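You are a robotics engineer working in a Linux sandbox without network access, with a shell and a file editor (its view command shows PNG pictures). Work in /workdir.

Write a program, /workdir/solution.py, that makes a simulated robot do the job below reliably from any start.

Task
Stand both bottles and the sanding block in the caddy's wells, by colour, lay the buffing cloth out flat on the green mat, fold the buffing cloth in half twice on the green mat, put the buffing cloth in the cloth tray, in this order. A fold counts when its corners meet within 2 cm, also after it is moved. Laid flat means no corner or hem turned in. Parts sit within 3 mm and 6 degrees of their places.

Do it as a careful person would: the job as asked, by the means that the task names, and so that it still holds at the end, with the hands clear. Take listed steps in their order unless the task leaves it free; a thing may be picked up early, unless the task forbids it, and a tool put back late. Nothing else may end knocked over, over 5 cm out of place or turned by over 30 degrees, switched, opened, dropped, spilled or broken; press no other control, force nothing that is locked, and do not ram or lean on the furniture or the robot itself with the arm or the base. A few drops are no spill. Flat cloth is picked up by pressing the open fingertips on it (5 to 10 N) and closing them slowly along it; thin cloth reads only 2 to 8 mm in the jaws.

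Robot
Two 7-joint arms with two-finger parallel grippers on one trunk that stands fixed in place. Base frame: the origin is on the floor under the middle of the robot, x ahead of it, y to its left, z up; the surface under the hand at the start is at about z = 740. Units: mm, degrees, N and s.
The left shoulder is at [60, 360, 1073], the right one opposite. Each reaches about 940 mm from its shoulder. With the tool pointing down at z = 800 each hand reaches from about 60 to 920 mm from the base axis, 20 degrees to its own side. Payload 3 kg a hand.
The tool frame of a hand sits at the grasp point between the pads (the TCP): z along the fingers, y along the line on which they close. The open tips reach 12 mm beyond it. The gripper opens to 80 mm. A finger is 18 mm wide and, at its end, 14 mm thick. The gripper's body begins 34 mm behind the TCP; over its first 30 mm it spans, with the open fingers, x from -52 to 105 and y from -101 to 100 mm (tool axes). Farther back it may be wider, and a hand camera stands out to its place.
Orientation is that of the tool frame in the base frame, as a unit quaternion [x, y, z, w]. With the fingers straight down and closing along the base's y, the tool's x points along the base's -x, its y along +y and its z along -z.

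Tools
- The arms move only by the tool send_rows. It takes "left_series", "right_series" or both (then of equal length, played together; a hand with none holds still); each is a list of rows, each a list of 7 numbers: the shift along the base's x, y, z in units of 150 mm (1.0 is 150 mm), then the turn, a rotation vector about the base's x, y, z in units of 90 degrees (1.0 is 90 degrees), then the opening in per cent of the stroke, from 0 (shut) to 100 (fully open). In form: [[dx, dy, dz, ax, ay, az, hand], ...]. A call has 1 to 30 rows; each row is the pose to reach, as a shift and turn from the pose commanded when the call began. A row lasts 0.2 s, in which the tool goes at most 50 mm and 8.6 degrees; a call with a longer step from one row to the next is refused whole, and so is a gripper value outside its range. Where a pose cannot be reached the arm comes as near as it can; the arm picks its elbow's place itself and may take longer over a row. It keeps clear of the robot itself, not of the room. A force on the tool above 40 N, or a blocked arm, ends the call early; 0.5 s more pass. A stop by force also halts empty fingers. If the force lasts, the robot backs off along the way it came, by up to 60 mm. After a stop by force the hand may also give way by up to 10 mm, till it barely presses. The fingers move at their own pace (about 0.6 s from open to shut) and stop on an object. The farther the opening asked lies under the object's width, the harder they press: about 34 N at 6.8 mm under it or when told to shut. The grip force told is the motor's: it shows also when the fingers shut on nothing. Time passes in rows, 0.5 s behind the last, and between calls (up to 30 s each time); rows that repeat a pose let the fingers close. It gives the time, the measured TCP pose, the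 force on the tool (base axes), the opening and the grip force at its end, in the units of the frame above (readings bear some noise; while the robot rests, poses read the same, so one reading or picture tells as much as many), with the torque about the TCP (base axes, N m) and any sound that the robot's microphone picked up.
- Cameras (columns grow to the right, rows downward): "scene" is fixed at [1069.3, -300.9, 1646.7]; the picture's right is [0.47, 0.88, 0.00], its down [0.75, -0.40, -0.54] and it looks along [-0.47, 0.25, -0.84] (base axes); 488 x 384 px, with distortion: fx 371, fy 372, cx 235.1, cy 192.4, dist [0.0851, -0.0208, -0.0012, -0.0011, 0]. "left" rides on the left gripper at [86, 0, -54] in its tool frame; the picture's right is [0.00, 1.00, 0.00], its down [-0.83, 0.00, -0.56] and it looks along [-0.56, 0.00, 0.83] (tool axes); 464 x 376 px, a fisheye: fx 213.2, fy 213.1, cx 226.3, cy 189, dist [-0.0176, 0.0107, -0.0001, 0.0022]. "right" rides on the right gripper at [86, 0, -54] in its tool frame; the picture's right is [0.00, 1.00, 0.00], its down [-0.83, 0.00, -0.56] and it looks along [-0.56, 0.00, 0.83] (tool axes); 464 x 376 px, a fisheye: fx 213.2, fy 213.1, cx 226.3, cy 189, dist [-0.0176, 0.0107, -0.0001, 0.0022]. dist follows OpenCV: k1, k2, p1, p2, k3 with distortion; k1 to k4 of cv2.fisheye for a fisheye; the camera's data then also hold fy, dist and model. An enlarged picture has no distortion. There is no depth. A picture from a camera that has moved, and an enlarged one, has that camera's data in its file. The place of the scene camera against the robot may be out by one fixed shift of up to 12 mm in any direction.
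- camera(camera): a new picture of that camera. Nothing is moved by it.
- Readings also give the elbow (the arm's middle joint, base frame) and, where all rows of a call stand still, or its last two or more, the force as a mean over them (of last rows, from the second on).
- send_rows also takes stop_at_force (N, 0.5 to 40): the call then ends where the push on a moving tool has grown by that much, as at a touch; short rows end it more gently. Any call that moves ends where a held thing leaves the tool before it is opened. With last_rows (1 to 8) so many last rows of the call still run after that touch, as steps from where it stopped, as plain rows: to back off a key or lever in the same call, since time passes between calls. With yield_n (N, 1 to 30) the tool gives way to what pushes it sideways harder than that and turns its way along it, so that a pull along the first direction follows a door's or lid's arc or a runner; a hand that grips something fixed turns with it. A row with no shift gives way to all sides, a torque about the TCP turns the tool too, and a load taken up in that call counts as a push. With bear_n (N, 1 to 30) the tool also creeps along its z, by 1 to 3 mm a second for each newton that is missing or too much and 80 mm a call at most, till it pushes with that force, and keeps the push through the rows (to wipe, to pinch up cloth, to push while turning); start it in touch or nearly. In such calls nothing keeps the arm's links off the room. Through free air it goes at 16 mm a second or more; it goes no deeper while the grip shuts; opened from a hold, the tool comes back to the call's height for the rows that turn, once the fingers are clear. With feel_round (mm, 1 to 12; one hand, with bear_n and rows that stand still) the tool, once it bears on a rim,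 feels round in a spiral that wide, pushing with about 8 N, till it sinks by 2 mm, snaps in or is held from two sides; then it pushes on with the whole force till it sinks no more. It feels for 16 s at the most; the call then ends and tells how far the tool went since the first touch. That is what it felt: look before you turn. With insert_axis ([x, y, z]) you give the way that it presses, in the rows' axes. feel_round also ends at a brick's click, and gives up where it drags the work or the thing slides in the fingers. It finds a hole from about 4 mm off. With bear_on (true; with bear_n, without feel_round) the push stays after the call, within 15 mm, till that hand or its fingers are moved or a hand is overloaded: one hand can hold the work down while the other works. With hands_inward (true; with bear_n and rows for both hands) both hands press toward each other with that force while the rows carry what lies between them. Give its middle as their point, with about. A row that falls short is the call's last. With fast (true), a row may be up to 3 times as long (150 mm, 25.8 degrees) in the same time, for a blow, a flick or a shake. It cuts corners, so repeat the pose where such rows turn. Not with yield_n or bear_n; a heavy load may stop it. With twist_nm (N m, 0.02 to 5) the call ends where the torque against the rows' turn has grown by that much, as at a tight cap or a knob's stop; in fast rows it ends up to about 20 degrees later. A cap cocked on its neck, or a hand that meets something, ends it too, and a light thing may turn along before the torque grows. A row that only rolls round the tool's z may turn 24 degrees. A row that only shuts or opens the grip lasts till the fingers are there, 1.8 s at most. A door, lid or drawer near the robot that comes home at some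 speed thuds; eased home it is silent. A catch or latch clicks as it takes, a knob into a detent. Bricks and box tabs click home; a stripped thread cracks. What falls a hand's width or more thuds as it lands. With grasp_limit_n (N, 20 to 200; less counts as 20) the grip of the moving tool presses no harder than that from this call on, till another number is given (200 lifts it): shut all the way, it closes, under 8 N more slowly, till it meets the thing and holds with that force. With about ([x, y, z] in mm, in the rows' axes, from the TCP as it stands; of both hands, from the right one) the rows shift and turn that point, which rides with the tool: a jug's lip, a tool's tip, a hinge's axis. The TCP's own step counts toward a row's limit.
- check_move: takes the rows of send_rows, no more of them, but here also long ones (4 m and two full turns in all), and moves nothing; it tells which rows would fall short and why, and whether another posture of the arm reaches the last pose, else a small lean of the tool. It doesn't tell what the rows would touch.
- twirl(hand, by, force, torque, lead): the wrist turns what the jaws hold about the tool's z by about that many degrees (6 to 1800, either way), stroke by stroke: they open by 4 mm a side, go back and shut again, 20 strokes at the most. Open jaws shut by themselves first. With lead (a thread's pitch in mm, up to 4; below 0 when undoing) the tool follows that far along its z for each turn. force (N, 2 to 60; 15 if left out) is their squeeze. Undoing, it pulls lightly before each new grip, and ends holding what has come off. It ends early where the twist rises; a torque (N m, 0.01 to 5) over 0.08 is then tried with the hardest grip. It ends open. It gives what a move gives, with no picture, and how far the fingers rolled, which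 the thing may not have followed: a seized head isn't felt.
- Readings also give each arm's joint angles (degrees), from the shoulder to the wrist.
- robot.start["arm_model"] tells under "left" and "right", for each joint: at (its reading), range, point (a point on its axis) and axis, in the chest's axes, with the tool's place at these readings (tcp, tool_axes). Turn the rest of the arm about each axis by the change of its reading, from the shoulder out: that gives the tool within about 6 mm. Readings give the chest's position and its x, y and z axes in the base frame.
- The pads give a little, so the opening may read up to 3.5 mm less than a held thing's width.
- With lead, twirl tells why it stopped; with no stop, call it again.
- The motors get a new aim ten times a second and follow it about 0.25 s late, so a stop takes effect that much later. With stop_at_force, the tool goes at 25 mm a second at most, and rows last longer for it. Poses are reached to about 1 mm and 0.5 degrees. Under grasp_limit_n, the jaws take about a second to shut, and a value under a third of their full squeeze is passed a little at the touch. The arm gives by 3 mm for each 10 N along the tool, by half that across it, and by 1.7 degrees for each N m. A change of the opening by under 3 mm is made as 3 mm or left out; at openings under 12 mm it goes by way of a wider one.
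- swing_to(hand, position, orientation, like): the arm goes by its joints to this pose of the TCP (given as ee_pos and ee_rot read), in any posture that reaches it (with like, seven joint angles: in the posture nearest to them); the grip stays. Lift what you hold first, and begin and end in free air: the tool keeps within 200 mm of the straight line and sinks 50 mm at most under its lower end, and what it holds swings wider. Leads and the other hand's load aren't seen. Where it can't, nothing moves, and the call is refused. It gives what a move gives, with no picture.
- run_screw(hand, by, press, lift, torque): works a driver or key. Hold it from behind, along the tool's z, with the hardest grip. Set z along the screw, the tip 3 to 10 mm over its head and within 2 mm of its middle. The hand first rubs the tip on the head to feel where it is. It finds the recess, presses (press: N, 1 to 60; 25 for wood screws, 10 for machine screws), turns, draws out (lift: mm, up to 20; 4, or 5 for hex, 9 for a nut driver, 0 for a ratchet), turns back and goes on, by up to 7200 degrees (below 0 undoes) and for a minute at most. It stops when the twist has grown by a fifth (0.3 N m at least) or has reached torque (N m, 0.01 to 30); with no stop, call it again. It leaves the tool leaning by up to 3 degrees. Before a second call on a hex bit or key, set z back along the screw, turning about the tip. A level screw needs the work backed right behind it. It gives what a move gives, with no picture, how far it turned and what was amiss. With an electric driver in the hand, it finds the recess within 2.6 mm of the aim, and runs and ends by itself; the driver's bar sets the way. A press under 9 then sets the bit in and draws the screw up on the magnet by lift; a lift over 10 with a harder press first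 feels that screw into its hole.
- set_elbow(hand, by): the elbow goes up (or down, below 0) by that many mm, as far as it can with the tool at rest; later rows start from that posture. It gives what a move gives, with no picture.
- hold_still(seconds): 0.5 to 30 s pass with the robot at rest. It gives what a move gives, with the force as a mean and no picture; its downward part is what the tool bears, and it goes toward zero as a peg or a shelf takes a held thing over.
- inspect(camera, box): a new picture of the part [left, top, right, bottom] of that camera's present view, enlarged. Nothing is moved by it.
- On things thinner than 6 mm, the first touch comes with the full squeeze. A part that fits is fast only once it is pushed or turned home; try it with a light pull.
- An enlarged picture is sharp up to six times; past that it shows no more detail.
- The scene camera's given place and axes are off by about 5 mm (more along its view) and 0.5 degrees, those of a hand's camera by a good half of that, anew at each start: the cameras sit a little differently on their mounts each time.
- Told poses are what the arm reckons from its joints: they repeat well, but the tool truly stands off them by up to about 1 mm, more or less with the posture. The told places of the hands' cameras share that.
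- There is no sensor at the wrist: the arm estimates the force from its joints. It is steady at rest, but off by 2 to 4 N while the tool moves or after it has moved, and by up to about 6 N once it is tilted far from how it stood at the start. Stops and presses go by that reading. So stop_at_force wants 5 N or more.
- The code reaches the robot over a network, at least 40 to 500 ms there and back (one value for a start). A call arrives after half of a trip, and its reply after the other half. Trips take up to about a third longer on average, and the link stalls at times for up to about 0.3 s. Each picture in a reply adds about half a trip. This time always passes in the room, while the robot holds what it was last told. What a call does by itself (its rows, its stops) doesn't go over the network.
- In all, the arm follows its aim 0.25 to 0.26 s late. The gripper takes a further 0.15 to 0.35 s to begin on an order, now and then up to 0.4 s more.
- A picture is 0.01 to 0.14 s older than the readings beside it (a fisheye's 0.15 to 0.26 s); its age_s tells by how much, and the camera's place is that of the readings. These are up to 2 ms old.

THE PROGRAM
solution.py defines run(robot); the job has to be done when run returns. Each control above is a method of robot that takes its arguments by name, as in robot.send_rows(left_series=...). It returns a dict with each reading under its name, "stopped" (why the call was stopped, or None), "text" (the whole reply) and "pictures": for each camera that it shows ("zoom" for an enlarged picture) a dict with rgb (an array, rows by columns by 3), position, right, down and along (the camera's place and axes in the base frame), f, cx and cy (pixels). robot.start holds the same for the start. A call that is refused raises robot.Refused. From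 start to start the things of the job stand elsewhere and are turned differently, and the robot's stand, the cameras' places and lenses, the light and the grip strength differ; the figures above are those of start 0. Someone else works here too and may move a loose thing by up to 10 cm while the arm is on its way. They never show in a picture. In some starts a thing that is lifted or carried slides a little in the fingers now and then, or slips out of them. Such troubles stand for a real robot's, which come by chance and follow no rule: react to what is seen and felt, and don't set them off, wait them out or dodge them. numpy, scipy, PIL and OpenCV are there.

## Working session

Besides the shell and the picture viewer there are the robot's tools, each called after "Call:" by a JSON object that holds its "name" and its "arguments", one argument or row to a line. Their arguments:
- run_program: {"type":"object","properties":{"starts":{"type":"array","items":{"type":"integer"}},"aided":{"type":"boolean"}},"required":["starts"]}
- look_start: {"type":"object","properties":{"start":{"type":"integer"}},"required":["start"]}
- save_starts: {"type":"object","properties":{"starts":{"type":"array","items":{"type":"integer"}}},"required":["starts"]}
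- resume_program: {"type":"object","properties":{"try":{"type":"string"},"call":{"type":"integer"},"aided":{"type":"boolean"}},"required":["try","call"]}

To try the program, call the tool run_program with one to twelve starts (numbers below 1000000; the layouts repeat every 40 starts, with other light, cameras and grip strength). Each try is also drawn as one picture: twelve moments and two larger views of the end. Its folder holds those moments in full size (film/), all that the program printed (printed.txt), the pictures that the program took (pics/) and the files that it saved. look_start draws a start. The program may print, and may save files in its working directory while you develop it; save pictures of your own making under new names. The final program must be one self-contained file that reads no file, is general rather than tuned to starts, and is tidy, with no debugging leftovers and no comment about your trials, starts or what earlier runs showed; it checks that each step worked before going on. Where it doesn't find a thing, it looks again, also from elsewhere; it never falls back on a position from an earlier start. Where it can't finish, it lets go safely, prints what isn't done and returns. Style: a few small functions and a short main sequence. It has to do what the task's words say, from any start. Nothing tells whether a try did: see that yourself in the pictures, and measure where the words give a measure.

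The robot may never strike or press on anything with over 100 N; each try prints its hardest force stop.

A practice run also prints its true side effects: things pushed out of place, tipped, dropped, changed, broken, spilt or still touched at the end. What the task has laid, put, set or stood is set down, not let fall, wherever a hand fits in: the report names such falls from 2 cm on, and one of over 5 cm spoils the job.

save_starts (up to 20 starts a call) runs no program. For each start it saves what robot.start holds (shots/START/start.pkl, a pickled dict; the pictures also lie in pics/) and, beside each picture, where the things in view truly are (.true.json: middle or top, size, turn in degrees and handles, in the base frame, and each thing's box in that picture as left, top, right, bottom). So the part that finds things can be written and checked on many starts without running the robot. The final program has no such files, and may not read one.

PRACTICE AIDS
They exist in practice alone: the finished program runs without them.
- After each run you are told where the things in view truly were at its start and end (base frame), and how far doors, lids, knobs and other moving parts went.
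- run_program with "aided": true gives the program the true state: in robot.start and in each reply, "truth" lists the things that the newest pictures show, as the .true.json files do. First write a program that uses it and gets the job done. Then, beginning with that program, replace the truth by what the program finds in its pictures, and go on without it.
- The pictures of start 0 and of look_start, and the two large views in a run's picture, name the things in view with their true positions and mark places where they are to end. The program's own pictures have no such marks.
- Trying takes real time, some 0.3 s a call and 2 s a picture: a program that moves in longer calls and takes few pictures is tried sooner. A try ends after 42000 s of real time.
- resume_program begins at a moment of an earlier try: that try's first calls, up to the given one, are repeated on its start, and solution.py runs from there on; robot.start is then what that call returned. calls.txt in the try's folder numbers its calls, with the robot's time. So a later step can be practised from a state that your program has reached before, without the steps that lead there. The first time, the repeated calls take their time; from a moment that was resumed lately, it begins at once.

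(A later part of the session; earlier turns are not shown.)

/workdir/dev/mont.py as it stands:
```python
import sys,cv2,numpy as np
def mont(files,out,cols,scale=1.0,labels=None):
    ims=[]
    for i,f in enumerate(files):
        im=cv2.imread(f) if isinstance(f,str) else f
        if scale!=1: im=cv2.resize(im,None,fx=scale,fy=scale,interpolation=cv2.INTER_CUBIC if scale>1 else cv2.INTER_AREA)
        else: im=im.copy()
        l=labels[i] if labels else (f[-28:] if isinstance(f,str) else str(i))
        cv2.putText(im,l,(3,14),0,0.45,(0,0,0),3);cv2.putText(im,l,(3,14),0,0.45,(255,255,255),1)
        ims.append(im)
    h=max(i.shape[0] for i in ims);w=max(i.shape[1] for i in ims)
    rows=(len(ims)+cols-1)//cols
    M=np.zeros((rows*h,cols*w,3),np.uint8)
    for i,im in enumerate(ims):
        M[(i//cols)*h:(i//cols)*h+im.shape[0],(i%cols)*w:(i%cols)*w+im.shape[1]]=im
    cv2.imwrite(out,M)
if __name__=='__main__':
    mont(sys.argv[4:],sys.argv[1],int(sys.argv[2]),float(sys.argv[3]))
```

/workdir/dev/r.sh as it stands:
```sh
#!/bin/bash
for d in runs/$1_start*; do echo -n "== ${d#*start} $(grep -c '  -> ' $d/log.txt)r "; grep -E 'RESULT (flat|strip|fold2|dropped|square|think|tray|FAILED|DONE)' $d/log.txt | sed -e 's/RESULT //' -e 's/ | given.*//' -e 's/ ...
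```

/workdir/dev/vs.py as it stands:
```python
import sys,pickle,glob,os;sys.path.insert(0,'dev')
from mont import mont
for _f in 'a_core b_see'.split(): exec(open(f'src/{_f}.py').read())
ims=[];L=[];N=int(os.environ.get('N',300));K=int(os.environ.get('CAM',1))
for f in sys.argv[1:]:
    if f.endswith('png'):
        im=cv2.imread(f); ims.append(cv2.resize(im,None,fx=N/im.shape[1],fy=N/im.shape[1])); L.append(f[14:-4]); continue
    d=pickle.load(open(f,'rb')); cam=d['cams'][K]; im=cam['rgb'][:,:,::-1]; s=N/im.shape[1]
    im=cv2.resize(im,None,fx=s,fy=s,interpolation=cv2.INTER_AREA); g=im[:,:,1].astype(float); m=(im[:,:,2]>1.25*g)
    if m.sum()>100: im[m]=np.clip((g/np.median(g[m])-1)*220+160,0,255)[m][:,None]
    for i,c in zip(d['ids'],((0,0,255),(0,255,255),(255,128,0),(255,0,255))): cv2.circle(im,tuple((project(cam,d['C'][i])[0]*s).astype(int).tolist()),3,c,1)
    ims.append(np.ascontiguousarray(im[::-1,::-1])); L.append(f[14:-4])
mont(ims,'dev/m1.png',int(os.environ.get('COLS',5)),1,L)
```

Call:
{"name": "run_program", "arguments": {
  "starts": [10,11,9,44,6,13,8,2,17,12,15,5],
  "aided": true
}}

```text
start 10: the program ran to its end; ended at 1901 s after 782 calls; force stops 2, the hardest at 56 N; side effects: none; picture: runs/172_start10/film.png
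truly, at the start (base frame, mm): polish bottle middle [723.0, -358.0, 790.0], turned -23.0 degrees; sealant bottle middle [512.0, -224.0, 786.0], turned -68.0 degrees; sanding block middle [518.0, -330.0, 763.0], turned 68.0 degrees; buffing cloth middle [532.0, 72.0, 763.0], its own corners [[583.0, 62.0, 743.0], [606.0, 138.0, 762.0], [506.0, 39.0, 754.0], [528.0, -27.0, 746.0]], 21% lying open; green mat top [627.0, 96.0, 742.0], turned 87.0 degrees; cloth tray top [695.0, 418.0, 744.0], turned 85.0 degrees; polishing caddy middle [680.0, -178.0, 754.0], turned 177.0 degrees; red plug middle [568.0, -417.0, 746.0], turned 87.0 degrees; right lamp cluster middle [466.0, -481.0, 804.0], turned 87.0 degrees; red plug middle [565.0, -467.0, 746.0], turned 87.0 degrees; red test lead middle [685.0, -449.0, 742.0]; blue plug middle [562.0, -517.0, 746.0], turned 87.0 degrees; cloth tray middle [695.0, 418.0, 752.0], turned 85.0 degrees; blue test lead middle [679.0, -549.0, 742.0]; blue plug middle [559.0, -566.0, 746.0], turned 87.0 degrees; green plug middle [556.0, -616.0, 746.0], turned 87.0 degrees
truly, at the end (base frame, mm): polish bottle middle [743.0, -182.0, 798.0], turned -47.0 degrees; sealant bottle middle [684.0, -178.0, 794.0], turned -75.0 degrees; sanding block middle [623.0, -175.0, 771.0], turned 176.0 degrees; buffing cloth middle [589.0, 9.0, 748.0], its own corners [[538.0, -75.0, 746.0], [540.0, -73.0, 747.0], [556.0, -82.0, 758.0], [546.0, -78.0, 745.0]], 27% lying open; green mat top [627.0, 96.0, 742.0], turned 87.0 degrees; cloth tray top [695.0, 418.0, 744.0], turned 85.0 degrees; right lamp cluster middle [466.0, -481.0, 804.0], turned 87.0 degrees; wiring chart middle [290.0, -675.0, 930.0], turned 87.0 degrees
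The job is not done: time

start 11: the program ran to its end; ended at 1055 s after 467 calls; force stops 0; side effects: none; picture: runs/172_start11/film.png
truly, at the start (base frame, mm): polish bottle middle [938.0, -283.0, 790.0], turned -44.0 degrees; sealant bottle middle [469.0, -95.0, 786.0], turned 95.0 degrees; sanding block middle [856.0, -231.0, 763.0], turned -79.0 degrees; buffing cloth middle [661.0, 138.0, 764.0], its own corners [[701.0, 85.0, 743.0], [754.0, 136.0, 759.0], [579.0, 119.0, 743.0], [617.0, 55.0, 746.0]], 23% lying open; green mat top [698.0, 151.0, 742.0], turned 88.0 degrees; cloth tray top [759.0, 524.0, 744.0], turned 113.0 degrees; wiring chart middle [382.0, -629.0, 930.0], turned 88.0 degrees; breakout box middle [537.0, -635.0, 786.0], turned 88.0 degrees; left lamp cluster middle [539.0, -840.0, 804.0], turned 88.0 degrees; green plug middle [646.0, -563.0, 746.0], turned 88.0 degrees; right lamp cluster middle [552.0, -430.0, 804.0], turned 88.0 degrees; blue plug middle [648.0, -513.0, 746.0], turned 88.0 degrees; blue plug middle [649.0, -463.0, 746.0], turned 88.0 degrees; cloth tray middle [759.0, 524.0, 752.0], turned 113.0 degrees; red plug middle [651.0, -413.0, 746.0], turned 88.0 degrees
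truly, at the end (base frame, mm): polish bottle middle [820.0, -123.0, 798.0], turned 26.0 degrees; sealant bottle middle [763.0, -121.0, 794.0], turned -15.0 degrees; sanding block middle [701.0, -120.0, 771.0], turned -3.0 degrees; buffing cloth middle [758.0, 542.0, 748.0], its own corners [[724.0, 448.0, 750.0], [725.0, 451.0, 748.0], [719.0, 454.0, 752.0], [716.0, 447.0, 747.0]], 27% lying open; green mat top [698.0, 151.0, 742.0], turned 88.0 degrees; cloth tray top [759.0, 524.0, 744.0], turned 113.0 degrees; wiring chart middle [382.0, -629.0, 930.0], turned 88.0 degrees; right lamp cluster middle [552.0, -430.0, 804.0], turned 88.0 degrees

start 9: the program ran to its end; ended at 1543 s after 611 calls; force stops 1, the hardest at 53 N; side effects: none; picture: runs/172_start9/film.png
truly, at the start (base frame, mm): polish bottle middle [442.0, 392.0, 790.0], turned 20.0 degrees; sealant bottle middle [742.0, 475.0, 786.0], turned -79.0 degrees; sanding block middle [531.0, 466.0, 763.0], turned 99.0 degrees; buffing cloth middle [697.0, 166.0, 764.0], its own corners [[642.0, 178.0, 743.0], [634.0, 95.0, 753.0], [737.0, 210.0, 743.0], [690.0, 285.0, 751.0]], 21% lying open; green mat top [695.0, 104.0, 742.0], turned -82.0 degrees; cloth tray top [690.0, -249.0, 744.0], turned -79.0 degrees; blue test lead middle [515.0, 725.0, 742.0]; red test lead middle [529.0, 626.0, 742.0]; cloth tray middle [690.0, -249.0, 752.0], turned -79.0 degrees; blue plug middle [629.0, 766.0, 746.0], turned -82.0 degrees; green plug middle [622.0, 816.0, 746.0], turned -82.0 degrees; blue plug middle [636.0, 717.0, 746.0], turned -82.0 degrees
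truly, at the end (base frame, mm): polish bottle middle [525.0, 354.0, 798.0], turned 8.0 degrees; sealant bottle middle [583.0, 361.0, 794.0], turned -44.0 degrees; sanding block middle [645.0, 370.0, 771.0], turned 8.0 degrees; buffing cloth middle [700.0, -253.0, 751.0], its own corners [[628.0, -172.0, 745.0], [622.0, -201.0, 745.0], [620.0, -213.0, 745.0], [629.0, -190.0, 766.0]], 26% lying open; green mat top [695.0, 104.0, 742.0], turned -82.0 degrees; cloth tray top [690.0, -249.0, 744.0], turned -79.0 degrees
The job is not done: time

start 44: the program ran to its end; ended at 834 s after 345 calls; force stops 0; side effects: none; picture: runs/172_start44/film.png
truly, at the start (base frame, mm): polish bottle middle [500.0, 271.0, 790.0], turned -180.0 degrees; sealant bottle middle [717.0, 332.0, 786.0], turned 171.0 degrees; sanding block middle [834.0, 325.0, 763.0], turned 152.0 degrees; buffing cloth middle [665.0, 28.0, 765.0], its own corners [[630.0, 94.0, 743.0], [582.0, 19.0, 763.0], [744.0, 19.0, 743.0], [751.0, 83.0, 754.0]], 23% lying open; green mat top [695.0, -17.0, 742.0], turned -94.0 degrees; cloth tray top [596.0, -376.0, 744.0], turned -103.0 degrees; blue test lead middle [651.0, 629.0, 742.0]; cloth tray middle [596.0, -376.0, 752.0], turned -103.0 degrees; red test lead middle [644.0, 529.0, 742.0]
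truly, at the end (base frame, mm): polish bottle middle [583.0, 262.0, 798.0], turned -163.0 degrees; sealant bottle middle [641.0, 259.0, 794.0], turned 166.0 degrees; sanding block middle [702.0, 254.0, 771.0], turned -4.0 degrees; buffing cloth middle [612.0, -389.0, 749.0], its own corners [[569.0, -299.0, 750.0], [568.0, -296.0, 749.0], [572.0, -298.0, 745.0], [580.0, -306.0, 752.0]], 26% lying open; green mat top [695.0, -17.0, 742.0], turned -94.0 degrees; cloth tray top [596.0, -376.0, 744.0], turned -103.0 degrees

start 6: the program ran to its end; ended at 2527 s after 963 calls; force stops 3, the hardest at 48 N; side effects: none; picture: runs/172_start6/film.png
truly, at the start (base frame, mm): polish bottle middle [523.0, 111.0, 790.0], turned 143.0 degrees; sealant bottle middle [874.0, 12.0, 786.0], turned 113.0 degrees; sanding block middle [604.0, 213.0, 763.0], turned -174.0 degrees; buffing cloth middle [796.0, -281.0, 759.0], its own corners [[747.0, -244.0, 743.0], [695.0, -300.0, 768.0], [840.0, -295.0, 743.0], [838.0, -186.0, 743.0]], 27% lying open; green mat top [748.0, -235.0, 742.0], turned -104.0 degrees; cloth tray top [692.0, -598.0, 744.0], turned -119.0 degrees; polishing caddy middle [744.0, 44.0, 754.0], turned -14.0 degrees; red test lead middle [787.0, 311.0, 742.0]; red plug middle [897.0, 259.0, 746.0], turned -104.0 degrees
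truly, at the end (base frame, mm): polish bottle middle [682.0, 59.0, 798.0], turned 169.0 degrees; sealant bottle middle [740.0, 45.0, 794.0], turned -178.0 degrees; sanding block middle [799.0, 30.0, 771.0], turned -14.0 degrees; buffing cloth middle [612.0, -200.0, 744.0], its own corners [[511.0, -27.0, 757.0], [780.0, -98.0, 757.0], [705.0, -371.0, 743.0], [443.0, -305.0, 741.0]], 95% lying open; green mat top [748.0, -235.0, 742.0], turned -104.0 degrees; cloth tray top [692.0, -598.0, 744.0], turned -119.0 degrees
The job is not done: time

start 13: the program ran to its end; ended at 939 s after 375 calls; force stops 0; side effects: none; picture: runs/172_start13/film.png
truly, at the start (base frame, mm): polish bottle middle [783.0, -376.0, 790.0], turned 135.0 degrees; sealant bottle middle [525.0, -263.0, 786.0], turned -147.0 degrees; sanding block middle [701.0, -372.0, 763.0], turned 3.0 degrees; buffing cloth middle [554.0, -41.0, 761.0], its own corners [[608.0, -46.0, 743.0], [618.0, 29.0, 766.0], [522.0, -80.0, 743.0], [559.0, -147.0, 748.0]], 23% lying open; green mat top [638.0, 34.0, 742.0], turned 88.0 degrees; cloth tray top [811.0, 352.0, 744.0], turned 83.0 degrees; polishing caddy middle [700.0, -238.0, 754.0], turned 178.0 degrees; red plug middle [594.0, -480.0, 746.0], turned 88.0 degrees; right lamp cluster middle [494.0, -546.0, 804.0], turned 88.0 degrees; red test lead middle [712.0, -508.0, 742.0]; red plug middle [593.0, -530.0, 746.0], turned 88.0 degrees; blue plug middle [591.0, -579.0, 746.0], turned 88.0 degrees; cloth tray middle [811.0, 352.0, 752.0], turned 83.0 degrees; blue test lead middle [709.0, -608.0, 742.0]
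truly, at the end (base frame, mm): polish bottle middle [762.0, -239.0, 798.0], turned 146.0 degrees; sealant bottle middle [703.0, -237.0, 794.0], turned 123.0 degrees; sanding block middle [642.0, -236.0, 771.0], turned -2.0 degrees; buffing cloth middle [820.0, 364.0, 749.0], its own corners [[749.0, 296.0, 746.0], [744.0, 301.0, 745.0], [744.0, 303.0, 749.0], [747.0, 297.0, 747.0]], 24% lying open; green mat top [638.0, 34.0, 742.0], turned 88.0 degrees; cloth tray top [811.0, 352.0, 744.0], turned 83.0 degrees; right lamp cluster middle [494.0, -546.0, 804.0], turned 88.0 degrees; wiring chart middle [324.0, -746.0, 930.0], turned 88.0 degrees

start 8: the program ran to its end; ended at 2515 s after 1046 calls; force stops 12, the hardest at 64 N; side effects: none; picture: runs/172_start8/film.png
truly, at the start (base frame, mm): polish bottle middle [382.0, 305.0, 790.0], turned 10.0 degrees; sealant bottle middle [747.0, 486.0, 786.0], turned 31.0 degrees; sanding block middle [571.0, 453.0, 763.0], turned -23.0 degrees; buffing cloth middle [795.0, 211.0, 761.0], its own corners [[737.0, 230.0, 743.0], [708.0, 159.0, 754.0], [852.0, 227.0, 746.0], [837.0, 322.0, 754.0]], 24% lying open; green mat top [728.0, 127.0, 742.0], turned -80.0 degrees; cloth tray top [667.0, -244.0, 744.0], turned -74.0 degrees; polishing caddy middle [614.0, 381.0, 754.0], turned 10.0 degrees; red test lead middle [548.0, 644.0, 742.0]; red plug middle [670.0, 639.0, 746.0], turned -80.0 degrees
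truly, at the end (base frame, mm): polish bottle middle [552.0, 370.0, 798.0], turned 60.0 degrees; sealant bottle middle [610.0, 379.0, 794.0], turned 61.0 degrees; sanding block middle [670.0, 390.0, 771.0], turned 9.0 degrees; buffing cloth middle [617.0, 188.0, 751.0], its own corners [[551.0, 252.0, 743.0], [571.0, 233.0, 750.0], [556.0, 250.0, 752.0], [535.0, 251.0, 753.0]], 26% lying open; green mat top [728.0, 127.0, 742.0], turned -80.0 degrees; cloth tray top [667.0, -244.0, 744.0], turned -74.0 degrees
The job is not done: time

start 2: the program ran to its end; ended at 1056 s after 442 calls; force stops 1, the hardest at 55 N; side effects: none; picture: runs/172_start2/film.png
truly, at the start (base frame, mm): polish bottle middle [721.0, -370.0, 790.0], turned 135.0 degrees; sealant bottle middle [567.0, -362.0, 786.0], turned -12.0 degrees; sanding block middle [612.0, -292.0, 763.0], turned 175.0 degrees; buffing cloth middle [644.0, 59.0, 766.0], its own corners [[698.0, 51.0, 743.0], [709.0, 137.0, 757.0], [622.0, 4.0, 762.0], [640.0, -50.0, 743.0]], 21% lying open; green mat top [634.0, 75.0, 742.0], turned 92.0 degrees; cloth tray top [601.0, 428.0, 744.0], turned 91.0 degrees; right lamp cluster middle [525.0, -514.0, 804.0], turned 92.0 degrees; red plug middle [621.0, -441.0, 746.0], turned 92.0 degrees; cloth tray middle [601.0, 428.0, 752.0], turned 91.0 degrees; polishing caddy middle [711.0, -193.0, 754.0], turned -178.0 degrees; red plug middle [622.0, -491.0, 746.0], turned 92.0 degrees; blue plug middle [623.0, -541.0, 746.0], turned 92.0 degrees; red test lead middle [740.0, -463.0, 742.0]
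truly, at the end (base frame, mm): polish bottle middle [773.0, -191.0, 798.0], turned 117.0 degrees; sealant bottle middle [716.0, -192.0, 794.0], turned -32.0 degrees; sanding block middle [654.0, -195.0, 771.0], turned -178.0 degrees; buffing cloth middle [610.0, 443.0, 749.0], its own corners [[541.0, 376.0, 753.0], [548.0, 369.0, 745.0], [554.0, 362.0, 745.0], [540.0, 364.0, 745.0]], 26% lying open; green mat top [634.0, 75.0, 742.0], turned 92.0 degrees; cloth tray top [601.0, 428.0, 744.0], turned 91.0 degrees; right lamp cluster middle [525.0, -514.0, 804.0], turned 92.0 degrees; wiring chart middle [367.0, -723.0, 930.0], turned 92.0 degrees

start 17: the program ran to its end; ended at 1852 s after 817 calls; force stops 0; side effects: none; picture: runs/172_start17/film.png
truly, at the start (base frame, mm): polish bottle middle [415.0, 230.0, 790.0], turned 165.0 degrees; sealant bottle middle [756.0, 223.0, 786.0], turned -2.0 degrees; sanding block middle [703.0, 303.0, 763.0], turned -20.0 degrees; buffing cloth middle [708.0, -158.0, 763.0], its own corners [[641.0, -127.0, 743.0], [624.0, -213.0, 756.0], [750.0, -129.0, 743.0], [723.0, -56.0, 744.0]], 23% lying open; green mat top [688.0, -132.0, 742.0], turned -95.0 degrees; cloth tray top [635.0, -473.0, 744.0], turned -107.0 degrees; cloth tray middle [635.0, -473.0, 752.0], turned -107.0 degrees; polishing caddy middle [640.0, 143.0, 754.0], turned -5.0 degrees; red test lead middle [641.0, 414.0, 742.0]; red plug middle [757.0, 379.0, 746.0], turned -95.0 degrees; red plug middle [761.0, 429.0, 746.0], turned -95.0 degrees; blue test lead middle [648.0, 513.0, 742.0]; right lamp cluster middle [860.0, 441.0, 804.0], turned -95.0 degrees
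truly, at the end (base frame, mm): polish bottle middle [577.0, 148.0, 798.0], turned -153.0 degrees; sealant bottle middle [635.0, 143.0, 794.0], turned 40.0 degrees; sanding block middle [697.0, 138.0, 771.0], turned -5.0 degrees; buffing cloth middle [642.0, -484.0, 750.0], its own corners [[605.0, -392.0, 749.0], [603.0, -394.0, 760.0], [623.0, -405.0, 752.0], [614.0, -392.0, 756.0]], 25% lying open; green mat top [688.0, -132.0, 742.0], turned -95.0 degrees; cloth tray top [635.0, -473.0, 744.0], turned -107.0 degrees
The job is not done: time

start 12: the program ran to its end; ended at 1536 s after 633 calls; force stops 0; side effects: none; picture: runs/172_start12/film.png
truly, at the start (base frame, mm): polish bottle middle [434.0, 390.0, 790.0], turned -80.0 degrees; sealant bottle middle [597.0, 360.0, 786.0], turned -23.0 degrees; sanding block middle [666.0, 415.0, 763.0], turned 30.0 degrees; buffing cloth middle [685.0, 35.0, 764.0], its own corners [[624.0, 109.0, 743.0], [599.0, 32.0, 760.0], [769.0, 46.0, 743.0], [734.0, 107.0, 764.0]], 22% lying open; green mat top [680.0, 2.0, 742.0], turned -88.0 degrees; cloth tray top [650.0, -344.0, 744.0], turned -91.0 degrees; cloth tray middle [650.0, -344.0, 752.0], turned -91.0 degrees; polishing caddy middle [600.0, 270.0, 754.0], turned 2.0 degrees; red test lead middle [570.0, 539.0, 742.0]
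truly, at the end (base frame, mm): polish bottle middle [538.0, 269.0, 798.0], turned -52.0 degrees; sealant bottle middle [596.0, 270.0, 794.0], turned 13.0 degrees; sanding block middle [658.0, 272.0, 771.0], turned 2.0 degrees; buffing cloth middle [625.0, -15.0, 745.0], its own corners [[599.0, 147.0, 745.0], [517.0, -121.0, 755.0], [515.0, -137.0, 749.0], [597.0, 141.0, 743.0]], 51% lying open; green mat top [680.0, 2.0, 742.0], turned -88.0 degrees; cloth tray top [650.0, -344.0, 744.0], turned -91.0 degrees
The job is not done: time

start 15: the program ran to its end; ended at 2401 s after 892 calls; force stops 0; side effects: none; picture: runs/172_start15/film.png
truly, at the start (base frame, mm): polish bottle middle [963.0, -307.0, 790.0], turned 12.0 degrees; sealant bottle middle [617.0, -353.0, 786.0], turned -155.0 degrees; sanding block middle [695.0, -257.0, 763.0], turned -53.0 degrees; buffing cloth middle [751.0, 13.0, 763.0], its own corners [[817.0, -12.0, 743.0], [830.0, 68.0, 770.0], [699.0, -29.0, 749.0], [746.0, -82.0, 745.0]], 22% lying open; green mat top [724.0, 32.0, 742.0], turned 98.0 degrees; cloth tray top [680.0, 388.0, 744.0], turned 114.0 degrees; cloth tray middle [680.0, 388.0, 752.0], turned 114.0 degrees; right lamp cluster middle [679.0, -565.0, 804.0], turned 98.0 degrees; red plug middle [767.0, -482.0, 746.0], turned 98.0 degrees; polishing caddy middle [830.0, -226.0, 754.0], turned -172.0 degrees; red plug middle [773.0, -532.0, 746.0], turned 98.0 degrees
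truly, at the end (base frame, mm): polish bottle middle [892.0, -218.0, 798.0], turned -21.0 degrees; sealant bottle middle [834.0, -225.0, 794.0], turned 156.0 degrees; sanding block middle [772.0, -235.0, 771.0], turned -172.0 degrees; buffing cloth middle [727.0, 26.0, 745.0], its own corners [[568.0, 151.0, 743.0], [614.0, -121.0, 743.0], [882.0, -109.0, 743.0], [842.0, 174.0, 761.0]], 95% lying open; green mat top [724.0, 32.0, 742.0], turned 98.0 degrees; cloth tray top [680.0, 388.0, 744.0], turned 114.0 degrees
The job is not done: time

start 5: the program ran to its end; ended at 383 s after 150 calls; force stops 0; side effects: none; picture: runs/172_start5/film.png
truly, at the start (base frame, mm): polish bottle middle [763.0, -383.0, 790.0], turned -50.0 degrees; sealant bottle middle [537.0, -292.0, 786.0], turned -34.0 degrees; sanding block middle [659.0, -336.0, 763.0], turned -30.0 degrees; buffing cloth middle [646.0, 117.0, 762.0], its own corners [[696.0, 48.0, 743.0], [738.0, 115.0, 757.0], [568.0, 120.0, 743.0], [608.0, 59.0, 754.0]], 24% lying open; green mat top [686.0, 50.0, 742.0], turned 86.0 degrees; cloth tray top [773.0, 383.0, 744.0], turned 80.0 degrees; right lamp cluster middle [518.0, -525.0, 804.0], turned 86.0 degrees; red plug middle [621.0, -462.0, 746.0], turned 86.0 degrees; cloth tray middle [773.0, 383.0, 752.0], turned 80.0 degrees; polishing caddy middle [736.0, -225.0, 754.0], turned 176.0 degrees; red plug middle [617.0, -512.0, 746.0], turned 86.0 degrees
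truly, at the end (base frame, mm): polish bottle middle [798.0, -230.0, 798.0], turned -67.0 degrees; sealant bottle middle [740.0, -225.0, 794.0], turned -36.0 degrees; sanding block middle [679.0, -296.0, 755.0], turned -37.0 degrees; buffing cloth middle [646.0, 117.0, 762.0], its own corners [[696.0, 48.0, 743.0], [738.0, 115.0, 757.0], [568.0, 120.0, 743.0], [608.0, 59.0, 754.0]], 24% lying open; green mat top [686.0, 50.0, 742.0], turned 86.0 degrees; cloth tray top [773.0, 383.0, 744.0], turned 80.0 degrees; right lamp cluster middle [518.0, -525.0, 804.0], turned 86.0 degrees; wiring chart middle [339.0, -717.0, 930.0], turned 86.0 degrees
The job is not done: not in the caddy: sanding block
```

```bash
cd /workdir; dev/r.sh 172
```

```text
== 10 15r F0.96;A 2,-4,-2;A 9,2,-2;B 2,-2,1;B 4,3,1;f 3.0 3.2 30;D -40,-12,23 -75,-19,10;SQ 5,-4,0 26,-17,8 24,-18,9 =31/32~25/26 eb7;SQ 3,-2,1 19,-7,9 5,4,3 =20/22~21/21 es17 eb19;SQ 6,-4,0 29,-18,3 15,-6,0 =34/34~21/21 et7 es26 eh7 eb28;SQ 10,-9,-3 39,-30,4 30,-19,1 =49/50~50/50 et7 es28 eh7 eb57;FAILED  50 mm apart;F0.95;A 3,-5,-7;A 13,3,-9;A 13,3,-9;A 14,6,-10;B -4,-2,0;B 9,-5,-2;f 2.7 3.0 30;D -4,-18,16 -13,-9,1;SQ 4,-7,-1 3,-21,13 -8,-10,0 =21/25~18/19 es11;SQ 5,-7,-1 12,-15,12 -1,-3,1 =19/23~20/20 eh6;FAILED  20 mm apart;
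== 11 6r F0.96;A 11,-6,-4;A 20,27,7;A 16,17,7;A 11,5,6;B 10,-6,1;B 4,1,3;f 9.3 3.5 30;D -1,8,2 -17,-10,2;SQ -1,2,1 -4,10,-2 -10,-7,4 =18/19~20/21 es17 eb9;SQ -0,3,2 -2,14,-2 -6,11,3 =15/15~9/10 es10 eb8;T 1,2,2 -1,9,0 -13,2,3 =14/14~19/20 es11 eb8;T 2,2,2 0,10,-1 -5,4,4 =10/10~13/14 es12 eb8;DONE (10, 10);
== 12 22r F0.99;FAILED the first fold was not made;F0.96;A 12,-7,8;A 11,-2,7;A 16,2,7;B -6,-4,2;B 6,-0,2;FAILED  20 mm apart;
== 13 4r F0.97;A 0,-6,2;A 12,3,2;B -4,-3,2;B 5,-0,1;f 2.9 2.9 30;D 3,1,1 -7,-2,7;SQ 7,-5,0 3,1,2 -7,-1,6 =15/16~14/14;SQ 8,-4,0 3,1,2 2,-3,4 =9/9~9/9;T 3,-5,1 -1,-3,2 -16,-1,6 =19/20~24/24;T 5,-5,1 3,-3,2 -3,2,3 =11/11~14/15 es8;T 5,-5,1 4,-3,2 -2,0,4 =9/9~15/16 es7;DONE (9, 9);
== 15 30r F0.95;A -4,-23,0;A 13,-10,2;B -12,4,0;B 4,1,1;f 3.2 10.0 30;D -13,-8,18 -24,-14,25;SQ 10,-2,-1 -2,-12,16 -10,-13,20 =23/31~21/27 es6;SQ 11,-1,0 6,-10,15 1,-2,21 =11/23~13/24 es17;FAILED a corner of the cloth is turned in;FAILED time;
== 17 21r F0.93;A 5,-29,-3;A 12,-14,-1;B -6,-7,5;B 5,-3,8;f 3.2 2.9 30;D -15,-16,5 -27,-8,20;SQ 4,-7,7 -10,-20,5 -20,2,8 =25/25~26/27 es15;SQ 7,-7,7 -3,-19,4 1,-0,12 =19/21~9/13 es16;T 3,-10,8 -6,-25,4 -7,-6,11 =26/26~18/20 es17;T 3,-10,7 -6,-24,3 -5,-2,11 =25/25~15/17 et6 es19 eb6;T 3,-10,7 -5,-24,3 -3,-0,11 =24/25~15/17 et7 es19 eh6 eb7;T 3,-10,7 -5,-24,3 -3,-0,11 =24/25~17/19 et11 es15;T 4,-8,7 -5,-22,3 -3,1,11 =23/24~18/20 et11 es13;FAILED  20 mm apart;
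== 2 6r F0.96;A 8,1,0;A 8,4,3;B 1,-15,2;f 2.9 2.6 30;D 6,4,2 -8,-3,16;SQ 1,-8,2 -4,12,0 -9,-0,8 =20/20~14/16 et7 es18 eh9 eb7;SQ 2,-5,1 -3,14,0 -8,9,7 =19/19~11/12 et7 es15 eh8 eb8;T -2,-4,2 -7,11,1 -20,8,8 =22/23~20/21 et6 es11 eh7 eb9;T 7,-6,0 5,8,0 -7,7,8 =19/21~12/13 et6 es6 eh9 eb7;DONE (19, 21);
== 44 3r F0.96;A -14,-5,2;A -16,19,-1;B -22,15,6;B 8,0,5;f 2.6 3.5 30;D 4,-1,4 -12,-27,6;SQ 2,6,5 -2,1,4 -14,-20,6 =30/30~31/32 es14;SQ 4,8,3 2,11,3 -3,8,6 =11/11~11/11 es8;T 1,4,3 -2,2,4 -6,-11,7 =16/17~15/16 es15;T 1,4,4 -2,2,5 -5,-10,7 =16/16~16/16 es15;DONE (16, 16);
== 5 0r 
== 6 25r FAILED time;
== 8 27r F0.93;A -6,6,2;A 4,10,-7;A 9,15,-8;B -14,43,4;B 5,15,7;f 1.4 3.0 30;D -3,-5,9 -22,-17,7;SQ -0,16,10 -2,-5,9 -20,-19,7 =40/40~44/45 et7 es7 eh14;SQ -0,16,10 -2,-5,9 -20,-19,7 =40/40~49/49 et11 es10 eh13 eb12;SQ -0,16,10 -2,-5,9 -20,-19,7 =40/40~49/49 et8 es10 eh15 eb15;SQ -0,16,10 -2,-5,9 -20,-19,7 =40/40~63/63 et13 es38 eh25 eb13;SQ -0,16,10 -2,-5,9 -20,-19,7 =40/40~70/70 et14 es38 eh31 eb14;FAILED a corner of the cloth is turned in;
== 9 15r F0.95;A 5,-1,9;A 8,1,9;B -5,-5,10;B 5,1,13;f 2.6 2.7 30;D -2,-9,8 -32,-18,29;SQ 2,3,6 3,-8,6 -17,-6,24 =21/30~27/28 es10 eh7;SQ 3,3,3 20,-5,2 8,-2,22 =20/23~23/24 et9 es15 eh21 eb9;SQ 3,3,4 26,-5,0 20,-3,20 =26/28~18/18 et9 es13 eh24 eb9;T 5,-2,3 25,-9,0 -2,-7,21 =27/34~36/36 et10 es22 eh21 eb10;T 12,-3,0 40,-13,0 22,-12,21 =42/42~25/25 et12 es23 eh24 eb13;FAILED  25 mm apart;
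```

```bash
cd /workdir; cat dev/vz.py; for s in 17 12 15; do echo "== $s"; grep -E '  -> |RESULT (flat|FAILED|smooth)' runs/172_start$s/log.txt | awk '{ if ($1=="->") printf "%s %s; ", $2, ($2=="tip"?"":$3); else if ($2=="smooth") printf "[s%s a%s b%s r%s] ", $3,$7,$8,$9; else printf "<%s> ", $2}'; echo; done
```

```text
import sys,pickle,glob,os;sys.path.insert(0,'dev')
from mont import mont
for _f in 'a_core b_see d1_clothsee'.split(): exec(open(f'src/{_f}.py').read())
ims=[];L=[];H=int(os.environ.get('HALF',185));N=int(os.environ.get('N',480))
for f in sys.argv[1:]:
    if f.endswith('png'):
        im=cv2.imread(f); ims.append(cv2.resize(im,None,fx=N/max(im.shape),fy=N/max(im.shape))); L.append(f[14:-4]); continue
    cam,t,c,m=pickle.load(open(f,'rb'))[:4]
    v=ClothView(Plan(cam,c,260,744),Rect(*m)); p=Plan(cam,v.centre,H,744,2*H/N)
    g=p.rgb[:,:,1].astype(float); mk=cloth_mask(p,Rect(*m)); med=np.median(g[mk]); im=p.rgb[:,:,::-1].copy()
    e=np.clip((cv2.GaussianBlur(g,(0,0),1)/med-1)*330+150,0,255).astype(np.uint8); im[mk]=e[mk][:,None]
    for k in (t['own_corners'] if t else []):
        k=np.array(k); kk=cam['position']+(k-cam['position'])*(744-cam['position'][2])/(k[2]-cam['position'][2])
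        o=tuple(((kk[:2]-p.origin)/p.grain).astype(int).tolist()); cv2.circle(im,o,3,(255,0,255),1); cv2.putText(im,f'{k[2]-743:.0f}',(o[0]+6,o[1]+4),0,0.4,(0,0,255),1)
    ims.append(im); L.append(f[5:8]+f[14:-4])
mont(ims,'dev/m1.png',int(os.environ.get('COLS',4)),1,L)
== 17
tip ; tip ; slant 146w182; SQUARE 43w195; [s4 a0.916 b11 r27] [s4 a0.930 b10 r25] turn 29w200; [s4 a0.954 b10 r27] [s3 a0.945 b10 r27] SQUARE 15w206; [s1 a0.954 b6 r9] [s1 a0.945 b5 r9] slant 104w202; [s1 a0.919 b10 r14] [s1 a0.926 b10 r10] SQUARE 283w208; tip ; tip ; slant 250w97; SQUARE 6w207; turn 180w206; tip ; tip ; tip ; tip ; tip ; slant 234w127; SQUARE 62w192; [s4 a0.933 b11 r9] [s4 a0.948 b11 r9] turn 126w201; [s4 a0.943 b13 r9] [s4 a0.958 b9 r12] <flat> <FAILED> 
== 12
tip ; slant 236w177; SQUARE 10w197; [s3 a0.983 b9 r9] [s1 a0.984 b6 r13] <flat> <FAILED> tip ; slant 308w173; slant 303w127; slant 237w142; tip ; slant 301w212; tip ; tip ; tip ; tip ; tip ; tip ; tip ; tip ; tip ; tip ; slant 378w75; SQUARE 236w196; [s3 a0.970 b9 r11] [s0 a0.963 b7 r6] turn 62w200; [s4 a0.985 b14 r9] [s0 a0.981 b7 r7] <flat> <FAILED> 
== 15
tip ; slant 314w151; SQUARE 107w195; [s2 a0.952 b12 r10] [s1 a0.965 b5 r9] <flat> <FAILED> tip ; tip ; tip ; tip ; tip ; tip ; SQUARE 154w214; tip ; slant 175w231; tip ; slant 326w222; tip ; slant 315w107; tip ; tip ; tip ; tip ; tip ; tip ; tip ; tip ; slant 415w98; slant 174w172; [s4 a0.899 b21 r16] [s3 a0.909 b27 r20] SQUARE 131w186; [s4 a0.925 b23 r17] [s4 a0.937 b18 r13] slant 114w207; [s4 a0.876 b19 r13] [s3 a0.874 b19 r12] slant 103w232; [s1 a0.968 b22 r16] [s1 a0.960 b9 r8] SQUARE 84w203; <FAILED> 
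```

```bash
cd /workdir; rm -f dev/m1.png; HALF=215 N=200 COLS=8 python3 dev/vz.py $(ls -v runs/172_start17/d*_top.pkl) $(ls -v runs/172_start12/d*_top.pkl) 2>&1 | tail -3
```

```text
(no output)
```

View /workdir/dev/m1.png

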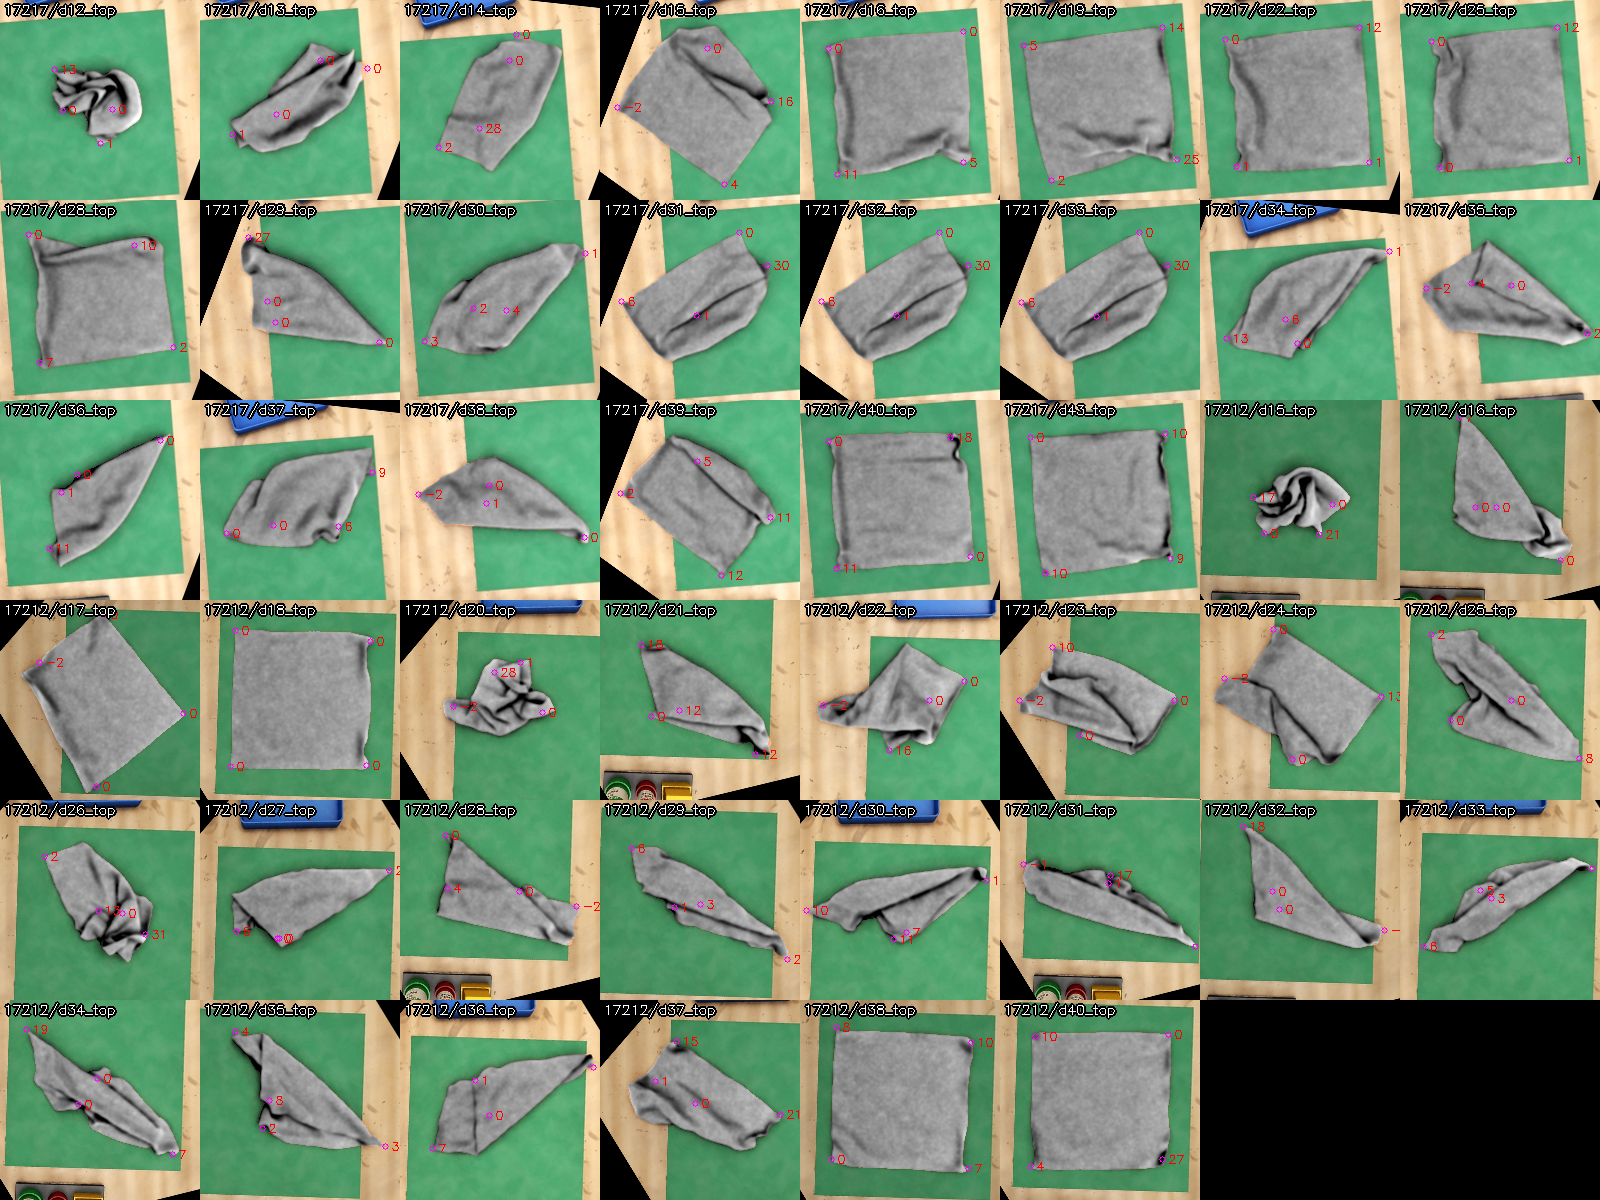

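```bash
cd /workdir; rm -f dev/m1.png; grep -l 'fast' dev/*.py | tr '\n' ' '; grep -l 'hold_still' dev/*.py | tr '\n' ' '; N=300 COLS=5 python3 dev/vs.py $(for s in 9 15 17; do ls runs/172_start$s/c*_strip.pkl | sed -n '1p;$p'; ls runs/172_start$s/*_up.png; ls runs/172_start$s/c*_square.pkl | head -2; done); grep -vE '^p[0-9]|seated|^close|^caddy' runs/172_start5/log.txt | cut -c1-170 | head -40
```

```text
dev/dbg.py settle right [6.7, -2.3, 2.9, 103.7, 0.1, 78.8, 0.1] -> [37.1, -2.6, -26.9, 103.6, -1.2, 78.9, 1.1] 2.2 None
calibrated [ 736.4 -225.   740.    -4.1] 0.97 [ 2.19 -0.94 -2.43  0.1   0.09  0.08]
   sanding block [ 657.4 -335.9  740.   -29.5] 0.98 False
   sealant bottle [ 536.  -292.1  740.   -43.1] 0.81 False
   polish bottle [ 761.7 -382.4  740.    30.7] 0.75 False
order [('sanding block', 7), ('sealant bottle', 1), ('polish bottle', 1)]
hover sanding block [ 1.  -1.2  0.  -0.7] 0.98 [ 657. -336.  777.  -29.  -10.    6.   52.]
grip 30.0 21.2 [ 657.9 -336.8  777.1]
  STOP call 20 stopped in row 9 (right hand): the held thing left the tool; the commanded pose is now the measured one
carried [21, 21, 21, 21, 49, 49, 49, 49] 0.0
   sanding block [ 678.6 -295.   740.    53.4] 0.98 True
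   sealant bottle [ 536.  -291.9  740.    -2. ] 0.84 False
   polish bottle [ 762.1 -382.   740.   -26.9] 0.77 False
ink {None: 0.0, 0: 0.0, 90: 0.0, 180: 0.0, 270: 0.0} [46.  49.5 30. ] [ 679. -296.  740.   53.]
order [('sealant bottle', 0), ('polish bottle', 1)]
hover sealant bottle [  2.   -0.6   0.  -16.4] 0.82 [ 536. -292.  804.   58.    0.    0.   56.]
grip 32.4 20.6 [ 537.9 -292.3  804.1]
carried [21, 21, 21, 21, 21, 51, 51, 51, 51, 51, 49, 49] 32.4
seat [ 0.2 -0.   0.2] [-2.3, 2.0, 5.1]
   sanding block [ 678.5 -295.3  740.    54.6] 0.98 True
   polish bottle [ 761.9 -382.1  740.    42.3] 0.78 False
ink {None: 0.0, 0: 0.0, 90: 0.0, 180: 0.0, 270: 0.0} [46.  49.5 30. ] [ 679. -296.  740.   53.]
order [('polish bottle', 1)]
hover polish bottle [ 2.3 -1.2  0.   8.1] 0.84 [ 762. -382.  812.   42.    0.    0.   66.]
grip 42.4 21.5 [ 764.  -383.4  812.3]
carried [21, 21, 21, 21, 21, 49, 49, 49, 49, 49] 42.4
seat [-0.1 -0.4  0.1] [-0.1, 2.1, 4.0]
   sanding block [ 677.7 -295.8  740.    53.1] 0.98 True
ink {None: 0.0, 0: 0.0, 90: 0.0, 180: 0.0, 270: 0.0} [46.  49.5 30. ] [ 679. -296.  740.   53.]
stand up 1136 [ 688. -285.  761. -127.   -6.   -8.   72.] [ 658. -337.  778.  122.   33.  -52.   72.]
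   sanding block [ 678.9 -295.6  740.    54.6] 0.98 True
ink {None: 0.0, 0: 0.0, 90: 0.0, 180: 0.0, 270: 0.0} [46.  49.5 30. ] [ 679. -296.  740.   53.]
stand up 1138 [ 688. -285.  761. -127.   -6.   -8.   72.] [ 658. -337.  778.  122.   33.  -52.   72.]
   sanding block [ 678.6 -295.5  740.    53.4] 0.98 True
ink {None: 0.0, 0: 0.0, 90: 0.0, 180: 0.0, 270: 0.0} [46.  49.5 30. ] [ 679. -296.  740.   53.]
stand up 1147 [ 688. -285.  761. -127.   -6.   -8.   72.] [ 658. -337.  778.  122.   33.  -52.   72.]
   sanding block [ 678.8 -295.3  740.    54.4] 0.98 True
ink {None: 0.0, 0: 0.0, 90: 0.0, 180: 0.0, 270: 0.0} [46.  49.5 30. ] [ 679. -296.  740.   53.]
settle right [25.0, 26.2, -17.5, 111.6, 11.3, 43.5, -98.4] -> [38.5, 29.4, -32.0, 110.7, 21.3, 45.7, -104.7] 2.1 None
stand up 1139 [ 688. -285.  761. -127.   -6.   -8.   72.] [ 658. -337.  778.  122.   33.  -52.   72.]
```

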